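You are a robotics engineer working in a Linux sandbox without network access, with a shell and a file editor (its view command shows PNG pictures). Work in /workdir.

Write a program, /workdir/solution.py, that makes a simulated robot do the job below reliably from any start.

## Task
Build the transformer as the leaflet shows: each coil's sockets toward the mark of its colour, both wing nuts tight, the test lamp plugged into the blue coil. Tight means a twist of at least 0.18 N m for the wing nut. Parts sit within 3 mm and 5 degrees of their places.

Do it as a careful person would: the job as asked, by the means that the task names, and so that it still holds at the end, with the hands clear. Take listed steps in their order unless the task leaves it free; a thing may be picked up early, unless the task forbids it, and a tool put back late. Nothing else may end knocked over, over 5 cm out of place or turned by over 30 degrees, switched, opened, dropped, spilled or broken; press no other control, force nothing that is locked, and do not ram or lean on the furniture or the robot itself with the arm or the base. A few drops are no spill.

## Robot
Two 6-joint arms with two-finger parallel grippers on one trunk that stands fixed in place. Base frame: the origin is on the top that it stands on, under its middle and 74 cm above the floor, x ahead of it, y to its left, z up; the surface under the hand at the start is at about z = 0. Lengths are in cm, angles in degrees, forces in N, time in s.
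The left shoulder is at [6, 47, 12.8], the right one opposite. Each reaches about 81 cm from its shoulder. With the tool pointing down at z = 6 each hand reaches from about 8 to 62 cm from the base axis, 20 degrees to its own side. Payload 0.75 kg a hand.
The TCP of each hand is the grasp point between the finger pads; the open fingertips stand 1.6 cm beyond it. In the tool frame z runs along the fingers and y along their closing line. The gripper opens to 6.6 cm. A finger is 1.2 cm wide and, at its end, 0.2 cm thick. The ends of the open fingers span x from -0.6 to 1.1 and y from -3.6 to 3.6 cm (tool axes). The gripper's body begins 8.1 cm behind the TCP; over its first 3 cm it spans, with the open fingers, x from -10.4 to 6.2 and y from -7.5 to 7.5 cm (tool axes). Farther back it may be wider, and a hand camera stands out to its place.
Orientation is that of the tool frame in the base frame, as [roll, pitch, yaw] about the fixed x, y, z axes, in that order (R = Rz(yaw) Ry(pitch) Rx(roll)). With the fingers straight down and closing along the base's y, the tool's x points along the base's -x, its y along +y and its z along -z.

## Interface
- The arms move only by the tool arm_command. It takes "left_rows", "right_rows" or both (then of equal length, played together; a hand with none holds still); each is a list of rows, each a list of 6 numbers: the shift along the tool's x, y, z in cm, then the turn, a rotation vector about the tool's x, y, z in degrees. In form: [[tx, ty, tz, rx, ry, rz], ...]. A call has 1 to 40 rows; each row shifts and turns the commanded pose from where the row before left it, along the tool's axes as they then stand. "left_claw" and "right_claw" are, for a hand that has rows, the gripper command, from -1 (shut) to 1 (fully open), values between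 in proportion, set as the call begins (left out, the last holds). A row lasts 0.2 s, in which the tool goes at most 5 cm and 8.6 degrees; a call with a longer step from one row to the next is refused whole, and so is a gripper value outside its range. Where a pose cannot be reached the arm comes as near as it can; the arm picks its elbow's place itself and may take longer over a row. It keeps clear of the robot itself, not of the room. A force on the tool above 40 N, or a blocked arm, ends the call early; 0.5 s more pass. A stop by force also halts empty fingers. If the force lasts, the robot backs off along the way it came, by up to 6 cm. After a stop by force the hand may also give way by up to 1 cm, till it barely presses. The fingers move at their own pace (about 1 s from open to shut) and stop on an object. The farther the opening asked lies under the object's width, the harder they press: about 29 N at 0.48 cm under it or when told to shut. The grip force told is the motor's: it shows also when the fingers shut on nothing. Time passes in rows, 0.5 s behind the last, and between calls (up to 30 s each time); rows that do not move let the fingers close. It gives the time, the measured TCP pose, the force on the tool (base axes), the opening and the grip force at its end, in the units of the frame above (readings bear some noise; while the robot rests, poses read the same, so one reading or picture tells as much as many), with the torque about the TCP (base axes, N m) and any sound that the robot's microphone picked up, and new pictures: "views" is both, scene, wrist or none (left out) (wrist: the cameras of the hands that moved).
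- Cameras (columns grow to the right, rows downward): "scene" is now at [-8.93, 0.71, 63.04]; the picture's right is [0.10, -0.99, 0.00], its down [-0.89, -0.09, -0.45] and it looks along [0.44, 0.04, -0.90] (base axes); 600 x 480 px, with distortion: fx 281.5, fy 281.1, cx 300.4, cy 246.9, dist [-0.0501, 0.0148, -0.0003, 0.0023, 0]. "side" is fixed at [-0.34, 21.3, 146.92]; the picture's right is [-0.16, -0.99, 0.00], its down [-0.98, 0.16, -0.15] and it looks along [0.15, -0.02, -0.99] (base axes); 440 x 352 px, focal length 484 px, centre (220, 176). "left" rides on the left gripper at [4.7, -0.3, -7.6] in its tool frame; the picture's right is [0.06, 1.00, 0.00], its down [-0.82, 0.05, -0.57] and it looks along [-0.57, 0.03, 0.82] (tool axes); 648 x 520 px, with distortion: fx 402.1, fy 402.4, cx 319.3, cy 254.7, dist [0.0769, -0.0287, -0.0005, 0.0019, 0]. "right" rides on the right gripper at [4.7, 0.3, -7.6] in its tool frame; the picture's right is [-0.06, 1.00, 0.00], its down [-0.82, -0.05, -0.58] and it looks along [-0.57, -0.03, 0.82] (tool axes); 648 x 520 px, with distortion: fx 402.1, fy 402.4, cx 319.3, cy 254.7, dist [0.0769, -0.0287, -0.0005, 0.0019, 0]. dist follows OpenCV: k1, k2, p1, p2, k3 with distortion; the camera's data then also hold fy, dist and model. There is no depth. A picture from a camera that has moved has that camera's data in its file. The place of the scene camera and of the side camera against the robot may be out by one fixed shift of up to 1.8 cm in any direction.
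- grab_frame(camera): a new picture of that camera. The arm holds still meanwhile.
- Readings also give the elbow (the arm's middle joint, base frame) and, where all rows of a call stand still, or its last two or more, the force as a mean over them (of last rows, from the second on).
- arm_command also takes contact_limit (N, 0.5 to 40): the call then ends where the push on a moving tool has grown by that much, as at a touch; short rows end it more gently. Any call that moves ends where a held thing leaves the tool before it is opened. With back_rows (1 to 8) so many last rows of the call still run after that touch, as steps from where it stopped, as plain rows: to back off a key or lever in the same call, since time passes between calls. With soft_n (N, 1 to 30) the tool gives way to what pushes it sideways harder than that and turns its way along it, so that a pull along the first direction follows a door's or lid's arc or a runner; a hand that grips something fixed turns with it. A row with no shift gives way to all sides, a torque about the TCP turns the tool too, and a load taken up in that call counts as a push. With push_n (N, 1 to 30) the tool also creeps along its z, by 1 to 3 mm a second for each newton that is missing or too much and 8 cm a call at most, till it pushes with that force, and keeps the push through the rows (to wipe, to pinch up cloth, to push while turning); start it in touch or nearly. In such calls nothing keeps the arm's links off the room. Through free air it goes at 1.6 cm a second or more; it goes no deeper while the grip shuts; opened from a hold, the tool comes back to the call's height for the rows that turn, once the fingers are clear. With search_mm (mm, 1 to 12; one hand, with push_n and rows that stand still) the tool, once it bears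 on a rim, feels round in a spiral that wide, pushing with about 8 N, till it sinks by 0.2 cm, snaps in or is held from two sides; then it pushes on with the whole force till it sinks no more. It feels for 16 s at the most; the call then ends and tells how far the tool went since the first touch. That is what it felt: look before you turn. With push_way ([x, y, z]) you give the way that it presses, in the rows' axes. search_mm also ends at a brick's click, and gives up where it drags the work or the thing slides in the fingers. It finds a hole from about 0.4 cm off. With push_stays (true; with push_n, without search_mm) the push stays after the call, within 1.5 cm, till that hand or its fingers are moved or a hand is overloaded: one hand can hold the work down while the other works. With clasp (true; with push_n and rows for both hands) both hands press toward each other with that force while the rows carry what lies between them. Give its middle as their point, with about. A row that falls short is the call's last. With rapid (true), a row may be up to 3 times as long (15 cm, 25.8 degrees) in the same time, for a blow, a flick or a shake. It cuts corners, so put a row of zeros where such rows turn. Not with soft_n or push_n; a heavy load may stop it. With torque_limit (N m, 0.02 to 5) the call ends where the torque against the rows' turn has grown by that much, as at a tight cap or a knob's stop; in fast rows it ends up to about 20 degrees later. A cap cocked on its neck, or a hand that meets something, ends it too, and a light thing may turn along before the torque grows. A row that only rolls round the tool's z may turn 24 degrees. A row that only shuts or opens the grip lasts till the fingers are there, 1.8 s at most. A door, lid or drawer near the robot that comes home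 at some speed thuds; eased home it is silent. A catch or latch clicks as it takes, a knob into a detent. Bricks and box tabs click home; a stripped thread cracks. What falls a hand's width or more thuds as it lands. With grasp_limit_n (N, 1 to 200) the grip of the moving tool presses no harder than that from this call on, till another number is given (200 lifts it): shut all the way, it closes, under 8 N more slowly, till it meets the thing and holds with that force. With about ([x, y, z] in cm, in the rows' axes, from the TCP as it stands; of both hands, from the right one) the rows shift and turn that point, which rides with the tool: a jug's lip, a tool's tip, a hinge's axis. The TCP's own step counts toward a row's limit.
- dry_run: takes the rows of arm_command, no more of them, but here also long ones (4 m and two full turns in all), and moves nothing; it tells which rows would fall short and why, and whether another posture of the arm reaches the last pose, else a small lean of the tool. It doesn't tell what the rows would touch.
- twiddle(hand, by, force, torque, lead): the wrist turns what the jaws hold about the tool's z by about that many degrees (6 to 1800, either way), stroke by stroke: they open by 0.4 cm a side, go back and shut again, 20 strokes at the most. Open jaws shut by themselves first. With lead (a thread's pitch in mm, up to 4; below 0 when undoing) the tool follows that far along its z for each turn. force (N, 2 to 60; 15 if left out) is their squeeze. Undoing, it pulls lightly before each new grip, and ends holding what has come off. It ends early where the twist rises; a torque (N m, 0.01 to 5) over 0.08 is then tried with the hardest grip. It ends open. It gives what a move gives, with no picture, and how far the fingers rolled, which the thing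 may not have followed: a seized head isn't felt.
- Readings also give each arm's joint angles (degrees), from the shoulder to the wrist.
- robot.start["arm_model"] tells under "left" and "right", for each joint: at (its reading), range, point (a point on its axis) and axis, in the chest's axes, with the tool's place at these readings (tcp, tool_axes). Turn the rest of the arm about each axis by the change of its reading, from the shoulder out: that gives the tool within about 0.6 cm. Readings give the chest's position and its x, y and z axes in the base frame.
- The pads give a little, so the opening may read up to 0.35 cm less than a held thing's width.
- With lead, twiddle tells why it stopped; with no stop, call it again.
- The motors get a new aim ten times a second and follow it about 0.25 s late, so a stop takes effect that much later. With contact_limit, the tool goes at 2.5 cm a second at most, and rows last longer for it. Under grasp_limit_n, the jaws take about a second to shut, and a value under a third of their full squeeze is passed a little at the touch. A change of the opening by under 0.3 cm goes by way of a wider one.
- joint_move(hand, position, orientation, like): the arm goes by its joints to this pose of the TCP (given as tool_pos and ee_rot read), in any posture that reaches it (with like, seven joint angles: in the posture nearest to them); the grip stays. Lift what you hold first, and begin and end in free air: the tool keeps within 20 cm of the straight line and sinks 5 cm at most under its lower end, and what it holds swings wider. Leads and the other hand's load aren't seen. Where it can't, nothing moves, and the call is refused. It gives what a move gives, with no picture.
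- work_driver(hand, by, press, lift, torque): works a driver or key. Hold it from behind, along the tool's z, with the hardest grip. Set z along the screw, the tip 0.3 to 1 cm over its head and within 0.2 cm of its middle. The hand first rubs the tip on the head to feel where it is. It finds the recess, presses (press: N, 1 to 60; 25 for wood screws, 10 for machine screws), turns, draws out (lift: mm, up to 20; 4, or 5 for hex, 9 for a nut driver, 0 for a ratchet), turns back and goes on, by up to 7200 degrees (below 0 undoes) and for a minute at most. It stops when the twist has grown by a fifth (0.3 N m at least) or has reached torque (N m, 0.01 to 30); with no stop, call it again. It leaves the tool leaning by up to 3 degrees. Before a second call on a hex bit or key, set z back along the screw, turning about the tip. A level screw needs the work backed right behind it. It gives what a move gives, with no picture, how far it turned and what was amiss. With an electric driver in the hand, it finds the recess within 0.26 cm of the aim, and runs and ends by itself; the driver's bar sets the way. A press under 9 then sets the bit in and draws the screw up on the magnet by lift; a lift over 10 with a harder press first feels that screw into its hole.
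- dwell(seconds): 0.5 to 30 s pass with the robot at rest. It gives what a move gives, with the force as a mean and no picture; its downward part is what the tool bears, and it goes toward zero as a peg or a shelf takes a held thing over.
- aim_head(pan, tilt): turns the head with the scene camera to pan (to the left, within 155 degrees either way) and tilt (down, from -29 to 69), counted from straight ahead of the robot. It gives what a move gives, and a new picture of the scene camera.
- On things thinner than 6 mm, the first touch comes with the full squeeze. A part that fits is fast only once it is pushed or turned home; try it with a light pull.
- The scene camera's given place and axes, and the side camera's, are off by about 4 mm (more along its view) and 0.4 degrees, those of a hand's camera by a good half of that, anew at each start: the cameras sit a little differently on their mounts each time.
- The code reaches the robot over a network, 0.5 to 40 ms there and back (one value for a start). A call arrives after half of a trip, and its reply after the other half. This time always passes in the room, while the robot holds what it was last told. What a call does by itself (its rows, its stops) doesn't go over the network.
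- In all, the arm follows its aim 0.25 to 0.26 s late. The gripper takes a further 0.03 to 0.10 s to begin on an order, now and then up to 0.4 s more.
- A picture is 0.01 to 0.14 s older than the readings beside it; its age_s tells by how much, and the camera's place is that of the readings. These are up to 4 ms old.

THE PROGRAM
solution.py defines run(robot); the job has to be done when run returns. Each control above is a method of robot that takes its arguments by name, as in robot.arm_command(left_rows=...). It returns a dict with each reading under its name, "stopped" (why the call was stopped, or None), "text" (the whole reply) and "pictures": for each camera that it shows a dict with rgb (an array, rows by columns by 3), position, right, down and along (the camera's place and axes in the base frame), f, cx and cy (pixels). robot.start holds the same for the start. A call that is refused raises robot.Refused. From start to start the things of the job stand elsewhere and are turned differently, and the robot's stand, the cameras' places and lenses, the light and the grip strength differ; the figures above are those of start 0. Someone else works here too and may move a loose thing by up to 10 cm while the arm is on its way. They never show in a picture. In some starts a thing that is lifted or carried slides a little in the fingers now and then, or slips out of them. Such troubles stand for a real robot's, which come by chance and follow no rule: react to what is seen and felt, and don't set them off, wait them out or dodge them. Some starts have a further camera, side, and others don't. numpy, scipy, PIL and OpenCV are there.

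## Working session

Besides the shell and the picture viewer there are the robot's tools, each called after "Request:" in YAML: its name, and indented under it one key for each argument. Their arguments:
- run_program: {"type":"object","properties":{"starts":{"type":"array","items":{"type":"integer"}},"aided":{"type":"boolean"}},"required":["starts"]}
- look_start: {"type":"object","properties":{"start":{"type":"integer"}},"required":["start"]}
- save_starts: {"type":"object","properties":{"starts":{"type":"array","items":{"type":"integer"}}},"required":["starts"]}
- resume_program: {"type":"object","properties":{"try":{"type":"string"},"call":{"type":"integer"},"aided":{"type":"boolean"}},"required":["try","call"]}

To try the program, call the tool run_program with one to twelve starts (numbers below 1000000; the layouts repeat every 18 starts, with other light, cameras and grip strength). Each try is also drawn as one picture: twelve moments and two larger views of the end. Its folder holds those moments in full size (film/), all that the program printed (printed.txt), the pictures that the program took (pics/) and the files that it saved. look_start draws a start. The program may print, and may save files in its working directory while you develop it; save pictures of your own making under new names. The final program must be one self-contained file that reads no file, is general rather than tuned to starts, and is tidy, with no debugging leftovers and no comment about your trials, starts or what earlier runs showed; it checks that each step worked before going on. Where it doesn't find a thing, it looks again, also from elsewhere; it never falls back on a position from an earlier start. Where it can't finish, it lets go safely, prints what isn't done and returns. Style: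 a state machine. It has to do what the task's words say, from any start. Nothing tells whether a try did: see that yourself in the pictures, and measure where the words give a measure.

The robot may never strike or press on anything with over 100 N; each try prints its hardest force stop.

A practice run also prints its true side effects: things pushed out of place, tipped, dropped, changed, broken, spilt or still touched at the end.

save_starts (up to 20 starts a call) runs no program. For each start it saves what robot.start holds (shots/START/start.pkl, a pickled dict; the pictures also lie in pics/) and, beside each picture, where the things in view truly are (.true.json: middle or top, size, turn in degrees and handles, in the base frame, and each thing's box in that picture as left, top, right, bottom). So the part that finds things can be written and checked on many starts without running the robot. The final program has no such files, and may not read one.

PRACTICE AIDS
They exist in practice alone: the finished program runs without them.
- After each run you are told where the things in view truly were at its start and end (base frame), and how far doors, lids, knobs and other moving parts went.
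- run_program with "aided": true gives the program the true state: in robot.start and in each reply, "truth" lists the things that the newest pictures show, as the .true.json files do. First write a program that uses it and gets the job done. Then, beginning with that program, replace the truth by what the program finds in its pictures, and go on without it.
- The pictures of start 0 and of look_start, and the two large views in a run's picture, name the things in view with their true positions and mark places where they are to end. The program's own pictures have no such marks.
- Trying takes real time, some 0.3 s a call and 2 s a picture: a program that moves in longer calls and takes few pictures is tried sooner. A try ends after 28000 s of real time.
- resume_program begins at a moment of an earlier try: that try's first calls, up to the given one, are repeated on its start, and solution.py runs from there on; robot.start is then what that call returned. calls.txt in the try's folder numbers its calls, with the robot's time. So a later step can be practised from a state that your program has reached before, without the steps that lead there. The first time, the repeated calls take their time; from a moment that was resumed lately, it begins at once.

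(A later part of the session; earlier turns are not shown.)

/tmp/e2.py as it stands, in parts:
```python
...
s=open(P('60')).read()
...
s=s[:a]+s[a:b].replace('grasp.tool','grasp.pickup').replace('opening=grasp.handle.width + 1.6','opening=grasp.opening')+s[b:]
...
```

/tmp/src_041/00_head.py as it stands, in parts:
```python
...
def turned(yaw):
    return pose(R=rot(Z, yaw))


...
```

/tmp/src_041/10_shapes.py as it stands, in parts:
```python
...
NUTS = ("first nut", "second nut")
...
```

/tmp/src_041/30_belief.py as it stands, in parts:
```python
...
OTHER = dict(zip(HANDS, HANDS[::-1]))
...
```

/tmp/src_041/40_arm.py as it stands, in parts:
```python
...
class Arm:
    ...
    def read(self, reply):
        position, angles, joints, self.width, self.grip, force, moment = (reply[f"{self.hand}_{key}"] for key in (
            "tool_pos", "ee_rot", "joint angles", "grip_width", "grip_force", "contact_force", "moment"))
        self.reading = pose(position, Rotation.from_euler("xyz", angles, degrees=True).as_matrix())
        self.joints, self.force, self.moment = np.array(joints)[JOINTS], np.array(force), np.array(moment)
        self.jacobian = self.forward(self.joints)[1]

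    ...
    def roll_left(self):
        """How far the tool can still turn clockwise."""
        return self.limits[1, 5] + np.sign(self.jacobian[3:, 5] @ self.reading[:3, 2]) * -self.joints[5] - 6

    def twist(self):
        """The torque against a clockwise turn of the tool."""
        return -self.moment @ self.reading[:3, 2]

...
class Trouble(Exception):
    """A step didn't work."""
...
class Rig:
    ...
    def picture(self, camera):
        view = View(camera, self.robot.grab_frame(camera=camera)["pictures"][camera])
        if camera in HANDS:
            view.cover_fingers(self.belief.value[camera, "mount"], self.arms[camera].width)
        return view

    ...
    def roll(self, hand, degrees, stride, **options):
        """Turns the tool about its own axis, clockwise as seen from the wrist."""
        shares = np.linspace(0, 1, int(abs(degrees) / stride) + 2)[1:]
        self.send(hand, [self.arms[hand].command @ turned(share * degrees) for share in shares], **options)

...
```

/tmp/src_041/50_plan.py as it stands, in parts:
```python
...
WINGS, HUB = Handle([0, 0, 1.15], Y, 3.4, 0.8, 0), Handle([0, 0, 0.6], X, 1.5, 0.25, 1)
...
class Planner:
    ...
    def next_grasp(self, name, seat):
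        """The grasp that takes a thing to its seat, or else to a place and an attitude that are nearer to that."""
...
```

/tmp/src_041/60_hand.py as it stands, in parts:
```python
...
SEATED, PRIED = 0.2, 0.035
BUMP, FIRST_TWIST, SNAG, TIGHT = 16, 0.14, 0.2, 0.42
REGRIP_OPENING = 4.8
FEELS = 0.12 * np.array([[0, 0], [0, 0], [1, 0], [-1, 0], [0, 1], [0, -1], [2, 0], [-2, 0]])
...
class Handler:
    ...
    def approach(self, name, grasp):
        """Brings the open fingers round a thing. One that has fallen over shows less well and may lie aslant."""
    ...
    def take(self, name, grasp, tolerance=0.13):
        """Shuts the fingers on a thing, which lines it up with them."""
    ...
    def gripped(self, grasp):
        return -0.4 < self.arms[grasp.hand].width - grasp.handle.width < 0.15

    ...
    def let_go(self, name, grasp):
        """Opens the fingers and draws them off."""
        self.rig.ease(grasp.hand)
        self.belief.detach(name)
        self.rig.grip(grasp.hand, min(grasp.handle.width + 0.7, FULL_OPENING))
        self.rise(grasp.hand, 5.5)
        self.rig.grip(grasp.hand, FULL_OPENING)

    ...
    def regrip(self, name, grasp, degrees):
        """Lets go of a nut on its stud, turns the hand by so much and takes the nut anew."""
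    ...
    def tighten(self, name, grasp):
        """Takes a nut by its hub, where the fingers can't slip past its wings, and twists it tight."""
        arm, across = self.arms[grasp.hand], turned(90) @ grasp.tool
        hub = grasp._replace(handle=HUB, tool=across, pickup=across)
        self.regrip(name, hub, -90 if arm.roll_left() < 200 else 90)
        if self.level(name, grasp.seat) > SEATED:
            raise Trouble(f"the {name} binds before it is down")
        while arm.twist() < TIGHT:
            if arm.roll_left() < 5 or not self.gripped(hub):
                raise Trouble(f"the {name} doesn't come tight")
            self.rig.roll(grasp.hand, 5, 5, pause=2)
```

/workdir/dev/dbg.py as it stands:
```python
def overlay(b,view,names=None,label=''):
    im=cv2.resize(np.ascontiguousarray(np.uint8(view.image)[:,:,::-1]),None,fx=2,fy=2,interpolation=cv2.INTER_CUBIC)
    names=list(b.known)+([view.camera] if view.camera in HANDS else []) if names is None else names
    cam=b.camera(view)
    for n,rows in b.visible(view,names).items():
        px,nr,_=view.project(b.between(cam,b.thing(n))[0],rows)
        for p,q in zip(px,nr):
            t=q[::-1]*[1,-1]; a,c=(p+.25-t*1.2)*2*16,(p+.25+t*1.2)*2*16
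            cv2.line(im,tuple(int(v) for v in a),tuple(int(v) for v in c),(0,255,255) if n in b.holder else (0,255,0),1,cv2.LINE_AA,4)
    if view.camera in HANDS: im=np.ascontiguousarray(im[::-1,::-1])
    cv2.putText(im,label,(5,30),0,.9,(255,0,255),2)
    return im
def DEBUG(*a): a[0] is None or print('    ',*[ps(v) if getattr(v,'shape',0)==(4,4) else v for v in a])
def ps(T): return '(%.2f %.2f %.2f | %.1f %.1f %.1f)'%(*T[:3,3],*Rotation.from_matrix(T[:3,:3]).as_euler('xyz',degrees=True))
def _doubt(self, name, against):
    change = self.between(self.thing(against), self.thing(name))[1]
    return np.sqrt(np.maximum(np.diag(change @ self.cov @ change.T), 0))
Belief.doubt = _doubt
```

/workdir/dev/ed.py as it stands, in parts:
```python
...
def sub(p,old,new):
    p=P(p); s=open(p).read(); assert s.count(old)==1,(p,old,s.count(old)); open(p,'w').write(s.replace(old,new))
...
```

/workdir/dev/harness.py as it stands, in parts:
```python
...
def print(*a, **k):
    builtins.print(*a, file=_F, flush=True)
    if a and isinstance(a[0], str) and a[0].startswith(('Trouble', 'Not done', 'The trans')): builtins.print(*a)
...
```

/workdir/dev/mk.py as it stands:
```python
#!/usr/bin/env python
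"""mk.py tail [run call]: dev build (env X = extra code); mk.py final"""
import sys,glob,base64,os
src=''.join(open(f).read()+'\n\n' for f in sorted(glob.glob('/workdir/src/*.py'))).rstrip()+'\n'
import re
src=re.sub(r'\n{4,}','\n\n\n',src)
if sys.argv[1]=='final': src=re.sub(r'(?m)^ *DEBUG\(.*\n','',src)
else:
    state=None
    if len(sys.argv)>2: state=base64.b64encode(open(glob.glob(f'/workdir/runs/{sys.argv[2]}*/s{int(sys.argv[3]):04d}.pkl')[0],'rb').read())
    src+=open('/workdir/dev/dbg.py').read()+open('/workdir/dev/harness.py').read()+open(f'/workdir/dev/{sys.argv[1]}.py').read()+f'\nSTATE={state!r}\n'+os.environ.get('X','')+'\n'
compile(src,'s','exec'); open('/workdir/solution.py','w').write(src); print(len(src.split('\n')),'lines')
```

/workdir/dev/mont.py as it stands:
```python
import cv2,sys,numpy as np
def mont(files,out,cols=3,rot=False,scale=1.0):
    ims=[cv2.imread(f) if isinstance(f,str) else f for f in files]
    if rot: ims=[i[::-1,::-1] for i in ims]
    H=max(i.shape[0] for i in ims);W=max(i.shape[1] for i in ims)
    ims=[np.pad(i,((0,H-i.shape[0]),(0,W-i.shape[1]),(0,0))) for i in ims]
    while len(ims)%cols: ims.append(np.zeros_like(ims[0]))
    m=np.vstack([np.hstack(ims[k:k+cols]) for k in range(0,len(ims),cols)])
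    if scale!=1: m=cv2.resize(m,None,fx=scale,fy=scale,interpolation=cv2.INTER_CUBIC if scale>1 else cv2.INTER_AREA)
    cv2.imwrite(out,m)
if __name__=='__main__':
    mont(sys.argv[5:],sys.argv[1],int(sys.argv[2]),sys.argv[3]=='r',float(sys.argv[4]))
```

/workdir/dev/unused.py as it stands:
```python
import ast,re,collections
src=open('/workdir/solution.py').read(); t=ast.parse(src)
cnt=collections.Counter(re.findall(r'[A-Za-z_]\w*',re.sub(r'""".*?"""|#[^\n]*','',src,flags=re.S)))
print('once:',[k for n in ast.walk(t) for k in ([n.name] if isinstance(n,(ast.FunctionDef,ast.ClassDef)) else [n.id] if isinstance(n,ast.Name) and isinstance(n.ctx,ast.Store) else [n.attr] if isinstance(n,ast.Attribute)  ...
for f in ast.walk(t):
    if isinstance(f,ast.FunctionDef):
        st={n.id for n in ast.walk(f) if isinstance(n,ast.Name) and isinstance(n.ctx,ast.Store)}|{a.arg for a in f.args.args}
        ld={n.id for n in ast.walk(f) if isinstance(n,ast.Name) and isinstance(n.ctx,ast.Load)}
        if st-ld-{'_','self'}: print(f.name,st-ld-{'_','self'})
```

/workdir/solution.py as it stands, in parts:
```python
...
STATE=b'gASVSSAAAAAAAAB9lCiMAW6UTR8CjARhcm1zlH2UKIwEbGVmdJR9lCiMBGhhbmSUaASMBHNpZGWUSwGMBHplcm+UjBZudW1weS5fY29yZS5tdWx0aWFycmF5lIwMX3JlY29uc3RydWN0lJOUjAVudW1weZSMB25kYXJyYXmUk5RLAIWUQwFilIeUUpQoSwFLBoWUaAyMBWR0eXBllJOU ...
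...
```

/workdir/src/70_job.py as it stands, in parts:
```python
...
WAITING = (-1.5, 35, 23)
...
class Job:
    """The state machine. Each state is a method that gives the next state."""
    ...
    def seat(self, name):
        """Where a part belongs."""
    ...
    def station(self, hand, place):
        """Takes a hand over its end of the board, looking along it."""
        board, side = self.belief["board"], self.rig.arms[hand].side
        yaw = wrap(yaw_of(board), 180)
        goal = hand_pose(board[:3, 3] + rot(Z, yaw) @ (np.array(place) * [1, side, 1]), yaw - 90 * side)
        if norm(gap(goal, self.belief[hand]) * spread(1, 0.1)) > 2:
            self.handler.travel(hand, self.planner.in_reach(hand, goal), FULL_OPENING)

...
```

Request:
resume_program:
  try: "041_start216"
  call: 543
  aided: true

```text
start 216: the program ran to its end; ended at 911 s after 123 calls; force stops 0; side effects: none; picture: runs/042_start216/film.png
truly, at the start (base frame, cm): iron core middle [30.6, 24.5, 4.6], turned -90.0 degrees; red coil middle [19.5, 27.8, 3.1], turned -82.0 degrees; blue coil middle [19.8, 19.1, 3.1], turned -96.0 degrees; iron yoke middle [33.4, -22.5, 2.0], turned -4.0 degrees; clamp bar middle [24.8, -17.5, 2.2], turned -90.0 degrees; wing nut middle [15.9, -11.0, 2.0], turned -160.0 degrees; wing nut middle [18.3, -16.2, 2.0], turned -160.0 degrees; test lamp middle [17.1, -22.5, 3.8], turned -90.0 degrees; grey work board middle [25.6, 3.0, 1.3], turned -90.0 degrees; core stand middle [20.4, 3.0, 7.2], turned -90.0 degrees; red patch lead middle [32.0, 43.0, 0.2]; air duct middle [47.3, -40.0, 1.7], turned 0.0 degrees; red banana plug middle [17.0, 41.0, 0.6], turned 94.0 degrees; knurled nut middle [16.9, -39.5, 1.7],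 turned 180.0 degrees; transformer leaflet middle [54.9, 41.2, 13.3], turned -89.0 degrees; repair board middle [35.1, -45.5, 0.5], turned 0.0 degrees
truly, at the end (base frame, cm): iron core middle [21.6, 2.9, 6.4], turned -90.0 degrees; red coil middle [20.4, 6.6, 6.9], turned -90.0 degrees; blue coil middle [20.3, -0.7, 6.9], turned -91.0 degrees; iron yoke middle [21.7, 3.0, 10.4], turned -91.0 degrees; clamp bar middle [21.6, 2.9, 11.8], turned -90.0 degrees; wing nut middle [21.7, 10.8, 13.2], turned -125.0 degrees; wing nut middle [21.6, -4.8, 13.2], turned -169.0 degrees; test lamp middle [17.5, -0.7, 7.7], turned -90.0 degrees; core stand middle [20.4, 3.0, 7.2], turned -90.0 degrees; grey work board middle [25.6, 3.0, 1.3], turned -90.0 degrees; red banana plug middle [17.0, 41.0, 0.6], turned 94.0 degrees; red banana plug middle [17.0, 45.0, 0.6], turned 117.0 degrees; red patch lead middle [32.0, 43.0, 0.2]; yellow banana plug middle [17.0, 47.4, 0.6], turned -95.0 degrees; yellow banana plug middle [17.0, 51.4, 0.6], turned 91.0 degrees; yellow patch lead middle [32.0, 49.4, 0.2]
first nut undo twist/true yaw: 0.09/-165 0.06/-165 0.03/-165 -0.04/-165 0.02/-165 -0.03/-165 0.02/-165 0.12/-165 0.16/-164 0.34/-164 0.34/-162 0.31/-159 0.22/-155 0.19/-152 0.16/-149 0.12/-145 0.08/-142 0.12/-139 0.08/-135 0.08/-132 0.02/-129 0.08/-126
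second nut undo twist/true yaw: 0.12/153 0.08/153 0.04/153 0.07/153 -0.01/153 -0.05/153 0.06/153 0.08/153 0.17/153 0.27/153 0.32/155 0.26/158 0.23/162 0.17/165 0.17/168 0.11/171 0.06/175 0.12/178 0.12/-179 0.07/-175 0.09/-173 0.06/-169
```

```bash
cd /workdir; X="$(cat /tmp/x.txt)" python dev/mk.py job 041_start235 500
```

```text
2117 lines
```

Request:
resume_program:
  try: "041_start235"
  call: 500
  aided: true

```text
start 235: the program ran to its end; ended at 867 s after 126 calls; force stops 0; side effects: none; picture: runs/043_start235/film.png
truly, at the start (base frame, cm): iron core middle [35.6, 24.5, 4.6], turned -90.0 degrees; red coil middle [24.5, 27.8, 3.1], turned -82.0 degrees; blue coil middle [24.8, 19.1, 3.1], turned -96.0 degrees; iron yoke middle [38.4, -22.5, 2.0], turned -4.0 degrees; clamp bar middle [29.8, -17.5, 2.2], turned -90.0 degrees; wing nut middle [20.9, -11.0, 2.0], turned -160.0 degrees; wing nut middle [23.3, -16.2, 2.0], turned -160.0 degrees; test lamp middle [22.1, -22.5, 3.8], turned -90.0 degrees; core stand middle [25.4, 3.0, 7.2], turned -90.0 degrees; grey work board middle [30.6, 3.0, 1.3], turned -90.0 degrees; red banana plug middle [22.0, 41.0, 0.6], turned 94.0 degrees; red patch lead middle [37.0, 43.0, 0.2]; red banana plug middle [22.0, 45.0, 0.6], turned 117.0 degrees; knurled nut middle [21.9, -39.5, 1.7], turned 180.0 degrees; yellow banana plug middle [22.0, 47.4, 0.6], turned -95.0 degrees; air duct middle [52.3, -40.0, 1.7], turned 0.0 degrees
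truly, at the end (base frame, cm): iron core middle [26.6, 3.0, 6.4], turned 90.0 degrees; red coil middle [25.2, 6.6, 6.9], turned -90.0 degrees; blue coil middle [25.4, -0.7, 6.9], turned -91.0 degrees; iron yoke middle [26.7, 3.0, 10.4], turned -90.0 degrees; clamp bar middle [26.6, 3.0, 11.8], turned 90.0 degrees; wing nut middle [26.6, 10.8, 13.2], turned -126.0 degrees; wing nut middle [26.6, -4.8, 13.2], turned 146.0 degrees; test lamp middle [22.5, -0.6, 7.7], turned 90.0 degrees; core stand middle [25.4, 3.0, 7.2], turned -90.0 degrees; grey work board middle [30.6, 3.0, 1.3], turned -90.0 degrees; red banana plug middle [22.0, 41.0, 0.6], turned 94.0 degrees; red banana plug middle [22.0, 45.0, 0.6], turned 117.0 degrees; yellow banana plug middle [22.0, 47.4, 0.6], turned -95.0 degrees; red patch lead middle [37.0, 43.0, 0.2]; yellow banana plug middle [22.0, 51.4, 0.6], turned 91.0 degrees; yellow patch lead middle [37.0, 49.4, 0.2]
first nut undo twist/true yaw: 0.10/-163 0.06/-162 0.03/-162 0.03/-162 0.02/-162 0.00/-162 -0.11/-162 0.05/-162 0.14/-162 0.18/-162 0.34/-162 0.30/-159 0.30/-157 0.23/-153 0.17/-150 0.13/-146 0.08/-143 0.08/-139 0.09/-136 0.07/-133 0.05/-130 0.03/-126
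second nut undo twist/true yaw: 0.08/106 0.06/106 0.05/106 0.03/106 -0.03/106 -0.00/106 0.09/106 0.09/107 0.19/107 0.32/107 0.32/110 0.27/113 0.24/116 0.17/119 0.18/122 0.13/126 0.13/129 0.08/133 0.07/136 0.04/139 0.05/143 0.05/146
```

```bash
cd /workdir; diff -r src /tmp/src_041 && echo same; cat > /tmp/x2.txt <<'E'
def inspect(s):
    H, rig = s.handler, s.rig
    for name, way in zip(NUTS, (-1, 1)):
        g = s.planner.next_grasp(name, s.seat(name)); arm = rig.arms[g.hand]
        s.station(OTHER[g.hand], WAITING); H.approach(name, g); H.take(name, g)
        across = turned(90) @ g.tool; hub = g._replace(handle=HUB, tool=across, pickup=across)
        H.regrip(name, hub, -90 if arm.roll_left() < 200 else 90)
        out = []
        for i in range(22):
            rig.roll(g.hand, 3 * way, 3, pause=2); tw = way * arm.twist(); rig.picture(g.hand)
            p = s.belief[name][:3, 3]
            t = min((t for t in rig.robot.truth if t['name'] == 'wing nut'), key=lambda t: abs(t['centre'][1] - p[1]))
            bar = [t['yaw'] for t in rig.robot.truth if t['name'] == 'clamp bar']
            out.append('%.2f/%d/%s/w%.2f' % (tw, t['yaw'], bar and int(bar[0]), arm.width))
            if tw > 0.62: break
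        builtins.print(name, 'undo' if way < 0 else 'tighten', 'twist/nut yaw/bar yaw/width:', ' '.join(out), 'heard:', rig.heard)
        H.let_go(name, hub)
Job.inspect = inspect
E
n=$(grep "STATE.*inspect" runs/041_start217/dev.txt | awk '{print $3}'); echo $n; X="$(cat /tmp/x2.txt)" python dev/mk.py job 041_start217 $n
```

```text
same
472
2119 lines
```

Request:
resume_program:
  try: "041_start217"
  call: 472
  aided: true

```text
start 217: the program ran to its end; ended at 822 s after 115 calls; force stops 0; side effects: none; picture: runs/044_start217/film.png
truly, at the start (base frame, cm): iron core middle [35.6, 24.5, 4.6], turned -90.0 degrees; red coil middle [24.5, 27.8, 3.1], turned -82.0 degrees; blue coil middle [24.8, 19.1, 3.1], turned -96.0 degrees; iron yoke middle [38.4, -22.5, 2.0], turned -4.0 degrees; clamp bar middle [29.8, -17.5, 2.2], turned -90.0 degrees; wing nut middle [20.9, -11.0, 2.0], turned -160.0 degrees; wing nut middle [23.3, -16.2, 2.0], turned -160.0 degrees; test lamp middle [22.1, -22.5, 3.8], turned -90.0 degrees; core stand middle [25.4, 3.0, 7.2], turned -90.0 degrees; grey work board middle [30.6, 3.0, 1.3], turned -90.0 degrees; red banana plug middle [22.0, 41.0, 0.6], turned 94.0 degrees; knurled nut middle [21.9, -39.5, 1.7], turned 180.0 degrees; red patch lead middle [37.0, 43.0, 0.2]; air duct middle [52.3, -40.0, 1.7], turned 0.0 degrees; red banana plug middle [22.0, 45.0, 0.6], turned 117.0 degrees; transformer leaflet middle [60.1, 39.9, 13.3], turned -90.0 degrees
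truly, at the end (base frame, cm): iron core middle [26.6, 2.9, 6.4], turned -90.0 degrees; red coil middle [25.2, 6.7, 6.9], turned -90.0 degrees; blue coil middle [25.3, -0.7, 6.9], turned -91.0 degrees; iron yoke middle [26.6, 3.0, 10.4], turned -90.0 degrees; clamp bar middle [26.5, 2.9, 11.8], turned 90.0 degrees; wing nut middle [26.6, 10.8, 13.2], turned -144.0 degrees; wing nut middle [26.6, -4.8, 13.2], turned 92.0 degrees; test lamp middle [22.5, -0.7, 7.7], turned 91.0 degrees; core stand middle [25.3, 3.0, 7.2], turned -90.0 degrees; grey work board middle [30.6, 3.0, 1.3], turned -90.0 degrees; red banana plug middle [22.0, 41.0, 0.6], turned 94.0 degrees; red banana plug middle [22.0, 45.0, 0.6], turned 117.0 degrees; yellow banana plug middle [22.0, 47.4, 0.6], turned -95.0 degrees; red patch lead middle [37.0, 43.0, 0.2]; yellow banana plug middle [22.0, 51.4, 0.6], turned 91.0 degrees; yellow patch lead middle [37.0, 49.4, 0.2]
first nut undo twist/nut yaw/bar yaw/width: 0.17/179/90/w1.48 0.14/180/90/w1.48 0.12/180/90/w1.48 0.09/180/90/w1.48 -0.00/180/90/w1.45 0.04/180/90/w1.42 0.02/180/90/w1.39 0.08/180/90/w1.39 0.16/-180/90/w1.39 0.26/-180/90/w1.39 0.37/-179/90/w1.39 0.34/-176/90/w1.39 0.29/-172/90/w1.39 0.26/-170/90/w1.39 0.24/-166/90/w1.39 0.19/-163/90/w1.39 0.18/-160/90/w1.39 0.11/-156/90/w1.39 0.06/-153/90/w1.39 0.09/-150/90/w1.39 0.09/-147/90/w1.39 0.04/-144/90/w1.39 heard: 
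second nut tighten twist/nut yaw/bar yaw/width: 0.18/108/90/w1.48 0.15/108/90/w1.48 0.13/108/90/w1.48 0.09/108/90/w1.45 0.01/108/90/w1.42 0.02/108/90/w1.39 0.13/108/90/w1.39 0.12/108/90/w1.39 0.23/108/90/w1.39 0.32/107/90/w1.39 0.46/106/90/w1.42 0.44/104/90/w1.42 0.49/101/90/w1.42 0.52/99/90/w1.42 0.58/97/90/w1.45 0.59/95/90/w1.45 0.64/93/90/w1.45 heard:
```

```bash
cd /workdir; cat > /tmp/tw.py <<'E'
import sys; sys.path.insert(0,'/workdir/dev')
from ld import *
import re,os
rows=[]
for d in sorted(glob.glob('/workdir/runs/03[3457]_*')+glob.glob('/workdir/runs/041_*')):
    txt=open(d+'/dev.txt').read()
    for m in re.finditer(r'== STATE \d+ tighten (\w+) nut\n(.*?)== STATE',txt,re.S):
        L=[(float(a),float(w),float(g)) for a,w,g in re.findall(r'M\[[^\]]*, ([-\d.]+)\] w([\d.]+) g(\d+)',m[2])]
        L=[x for x in L if x[1]<2]
        if not L: continue
        i=int(np.argmax([x[0] for x in L])); rows.append((L[i][2],L[i][0],L[i][1],min(x[1] for x in L),i,L[i-1][0],os.path.basename(d)))
a=np.array([r[:6] for r in rows]); print(len(a))
for k,n in enumerate(['grip','final twist','final width','min width','steps','previous twist']): print(n,np.percentile(a[:,k],[0,5,25,50,75,95,100]))
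for r in sorted(rows)[:8]: print(r)
print([r for r in sorted(rows,key=lambda r:-r[2])[:5]])
E
python /tmp/tw.py
```

```text
100
grip [21. 22. 27. 31. 33. 33. 34.]
final twist [0.41 0.42 0.44 0.45 0.48 0.51 0.55]
final width [1.35 1.4  1.4  1.42 1.44 1.5  1.54]
min width [1.32 1.36 1.38 1.39 1.4  1.41 1.42]
steps [ 8.  8.  9.  9. 10. 11. 12.]
previous twist [0.3  0.33 0.35 0.38 0.4  0.42 0.42]
(21.0, 0.44, 1.44, 1.4, 10, 0.37, '041_start59')
(21.0, 0.44, 1.54, 1.42, 12, 0.37, '035_start43')
(21.0, 0.47, 1.44, 1.4, 9, 0.31, '041_start59')
(22.0, 0.44, 1.45, 1.39, 9, 0.34, '035_start43')
(22.0, 0.44, 1.45, 1.4, 9, 0.39, '033_start20')
(22.0, 0.45, 1.45, 1.4, 8, 0.34, '033_start20')
(23.0, 0.43, 1.44, 1.41, 9, 0.36, '034_start72')
(23.0, 0.44, 1.46, 1.4, 9, 0.37, '041_start57')
[(21.0, 0.44, 1.54, 1.42, 12, 0.37, '035_start43'), (24.0, 0.45, 1.53, 1.4, 11, 0.35, '034_start91'), (24.0, 0.44, 1.52, 1.4, 11, 0.36, '033_start26'), (26.0, 0.47, 1.52, 1.42, 11, 0.37, '034_start30'), (25.0, 0.47, 1.51, 1.4, 11, 0.37, '033_start23')]
```

```bash
cd /workdir; grep -n -A16 "def tighten" src/60_hand.py; cat > /tmp/e.py <<'E'
from ed import *
sub('60','BUMP, FIRST_TWIST, SNAG, TIGHT = 16, 0.14, 0.2, 0.42\n','''BUMP, FIRST_TWIST, SNAG = 16, 0.14, 0.2
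TIGHT, AMPLE = 0.42, 0.5  # N m as the wrist reads them, its own friction included
''')
sub('60','''        while arm.twist() < TIGHT:
            if arm.roll_left() < 5 or not self.gripped(hub):
                raise Trouble(f"the {name} doesn't come tight")
            self.rig.roll(grasp.hand, 5, 5, pause=2)
''','''        twist = 0.0
        while twist < AMPLE and arm.roll_left() > 5 and self.gripped(hub):
            self.rig.roll(grasp.hand, 5, 5, pause=2)
            twist = max(twist, arm.twist())
        if twist < TIGHT:
            raise Trouble(f"the {name} doesn't come tight")
''')
E
PYTHONPATH=dev python /tmp/e.py; diff -r /tmp/src_041 src; grep "STATE.*tighten" runs/035_start43/dev.txt; n=$(grep "STATE.*tighten first" runs/035_start43/dev.txt | awk '{print $3}'); X="$(cat /tmp/x.txt)" python dev/mk.py job 035_start43 $n
```

```text
219:    def tighten(self, name, grasp):
220-        """Takes a nut by its hub, where the fingers can't slip past its wings, and twists it tight."""
221-        arm, across = self.arms[grasp.hand], turned(90) @ grasp.tool
222-        hub = grasp._replace(handle=HUB, tool=across, pickup=across)
223-        self.regrip(name, hub, -90 if arm.roll_left() < 200 else 90)
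224-        if self.level(name, grasp.seat) > SEATED:
225-            raise Trouble(f"the {name} binds before it is down")
226-        while arm.twist() < TIGHT:
227-            if arm.roll_left() < 5 or not self.gripped(hub):
228-                raise Trouble(f"the {name} doesn't come tight")
229-            self.rig.roll(grasp.hand, 5, 5, pause=2)
diff -r /tmp/src_041/60_hand.py src/60_hand.py
4c4,5
< BUMP, FIRST_TWIST, SNAG, TIGHT = 16, 0.14, 0.2, 0.42
---
> BUMP, FIRST_TWIST, SNAG = 16, 0.14, 0.2
> TIGHT, AMPLE = 0.42, 0.5  # N m as the wrist reads them, its own friction included
226,228c227,228
<         while arm.twist() < TIGHT:
<             if arm.roll_left() < 5 or not self.gripped(hub):
<                 raise Trouble(f"the {name} doesn't come tight")
---
>         twist = 0.0
>         while twist < AMPLE and arm.roll_left() > 5 and self.gripped(hub):
229a230,232
>             twist = max(twist, arm.twist())
>         if twist < TIGHT:
>             raise Trouble(f"the {name} doesn't come tight")
== STATE 292 tighten first nut
== STATE 408 tighten second nut
2120 lines
```

Request:
resume_program:
  try: "035_start43"
  call: 292
  aided: true

```text
start 43: the program ran to its end; ended at 871 s after 296 calls; force stops 0; side effects: none; picture: runs/045_start43/film.png
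truly, at the start (base frame, cm): iron core middle [35.6, 19.5, 4.6], turned -90.0 degrees; red coil middle [24.5, 22.8, 3.1], turned -82.0 degrees; blue coil middle [24.8, 14.1, 3.1], turned -96.0 degrees; iron yoke middle [38.4, -27.5, 2.0], turned -4.0 degrees; clamp bar middle [29.8, -22.5, 2.2], turned -90.0 degrees; wing nut middle [20.9, -16.0, 2.0], turned -160.0 degrees; wing nut middle [23.3, -21.2, 2.0], turned -160.0 degrees; test lamp middle [22.1, -27.5, 3.8], turned -90.0 degrees; core stand middle [25.3, -2.0, 7.2], turned -90.0 degrees; grey work board middle [30.6, -2.0, 1.3], turned -90.0 degrees; knurled nut middle [21.9, -44.5, 1.7], turned 180.0 degrees; red patch lead middle [37.0, 38.0, 0.2]; air duct middle [52.3, -45.0, 1.7], turned 0.0 degrees; red banana plug middle [22.0, 36.0, 0.6], turned 94.0 degrees; repair board middle [40.1, -50.5, 0.5], turned 0.0 degrees; class computer middle [34.1, -54.0, 3.7], turned 0.0 degrees
truly, at the end (base frame, cm): iron core middle [26.6, -2.0, 6.4], turned -90.0 degrees; red coil middle [25.3, 1.6, 6.9], turned -89.0 degrees; blue coil middle [25.3, -5.8, 6.9], turned -90.0 degrees; iron yoke middle [26.6, -2.0, 10.4], turned -90.0 degrees; clamp bar middle [26.5, -2.1, 11.8], turned 90.0 degrees; wing nut middle [26.6, 5.8, 13.2], turned -134.0 degrees; wing nut middle [26.6, -9.8, 13.2], turned 140.0 degrees; test lamp middle [22.5, -5.8, 7.7], turned 91.0 degrees; core stand middle [25.3, -2.0, 7.2], turned -90.0 degrees; grey work board middle [30.6, -2.0, 1.3], turned -90.0 degrees; red banana plug middle [22.0, 36.0, 0.6], turned 94.0 degrees; red banana plug middle [22.0, 40.0, 0.6], turned 117.0 degrees; yellow banana plug middle [22.0, 42.4, 0.6], turned -95.0 degrees; red patch lead middle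 [37.0, 38.0, 0.2]; yellow banana plug middle [22.0, 46.4, 0.6], turned 91.0 degrees; yellow patch lead middle [37.0, 44.4, 0.2]
first nut undo twist/true yaw: 0.11/-171 0.07/-171 0.03/-171 0.01/-171 -0.02/-171 -0.03/-171 0.03/-171 0.09/-171 0.12/-170 0.26/-170 0.37/-170 0.45/-169 0.39/-166 0.40/-163 0.28/-159 0.28/-156 0.20/-152 0.21/-148 0.17/-145 0.15/-141 0.12/-137 0.09/-134
second nut undo twist/true yaw: 0.07/101 0.05/101 0.01/101 -0.01/101 -0.03/101 -0.00/101 0.00/101 0.14/101 0.21/101 0.32/101 0.41/102 0.36/105 0.36/108 0.29/111 0.26/115 0.28/118 0.17/122 0.16/126 0.10/130 0.13/133 0.08/137 0.06/140
```

```bash
cd /workdir; awk '/STATE.*tighten/{p=1;print;next} /STATE/{p=0} p&&/arm_com/' runs/045_start43/dev.txt | sed -E 's/.*M\[[^]]*, ([-0-9.]+)\] (w[0-9.]+).*/\1 \2/' | tr '\n' ';'
```

```text
== STATE 292 tighten first nut;0.0 w4.81;-0.02 w4.81;-0.03 w1.51;0.1 w1.51;0.05 w1.48;-0.06 w1.42;0.03 w1.39;0.11 w1.39;0.19 w1.42;0.3 w1.42;0.32 w1.42;0.48 w1.45;0.48 w1.45;0.57 w1.45;0.11 w1.42;-0.03 w4.12;0.03 w4.12;-0.03 w6.61;== STATE 406 tighten second nut;-0.07 w3.31;-0.02 w4.81;0.01 w4.81;-0.05 w1.51;0.11 w1.51;0.03 w1.48;0.0 w1.45;0.03 w1.42;0.15 w1.39;0.24 w1.42;0.25 w1.42;0.35 w1.42;0.39 w1.45;0.48 w1.45;0.51 w1.45;0.05 w1.42;0.0 w4.12;-0.02 w4.12;0.04 w6.61;
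```

```bash
cd /workdir; rm -rf /tmp/src_046; cp -r src /tmp/src_046; python dev/mk.py final; awk 'length>120' solution.py | wc -l; python dev/unused.py; grep -c -i "debug\|truth" solution.py; cp solution.py /tmp/final_046.py
```

```text
1970 lines
0
once: ['__getitem__']
0
```

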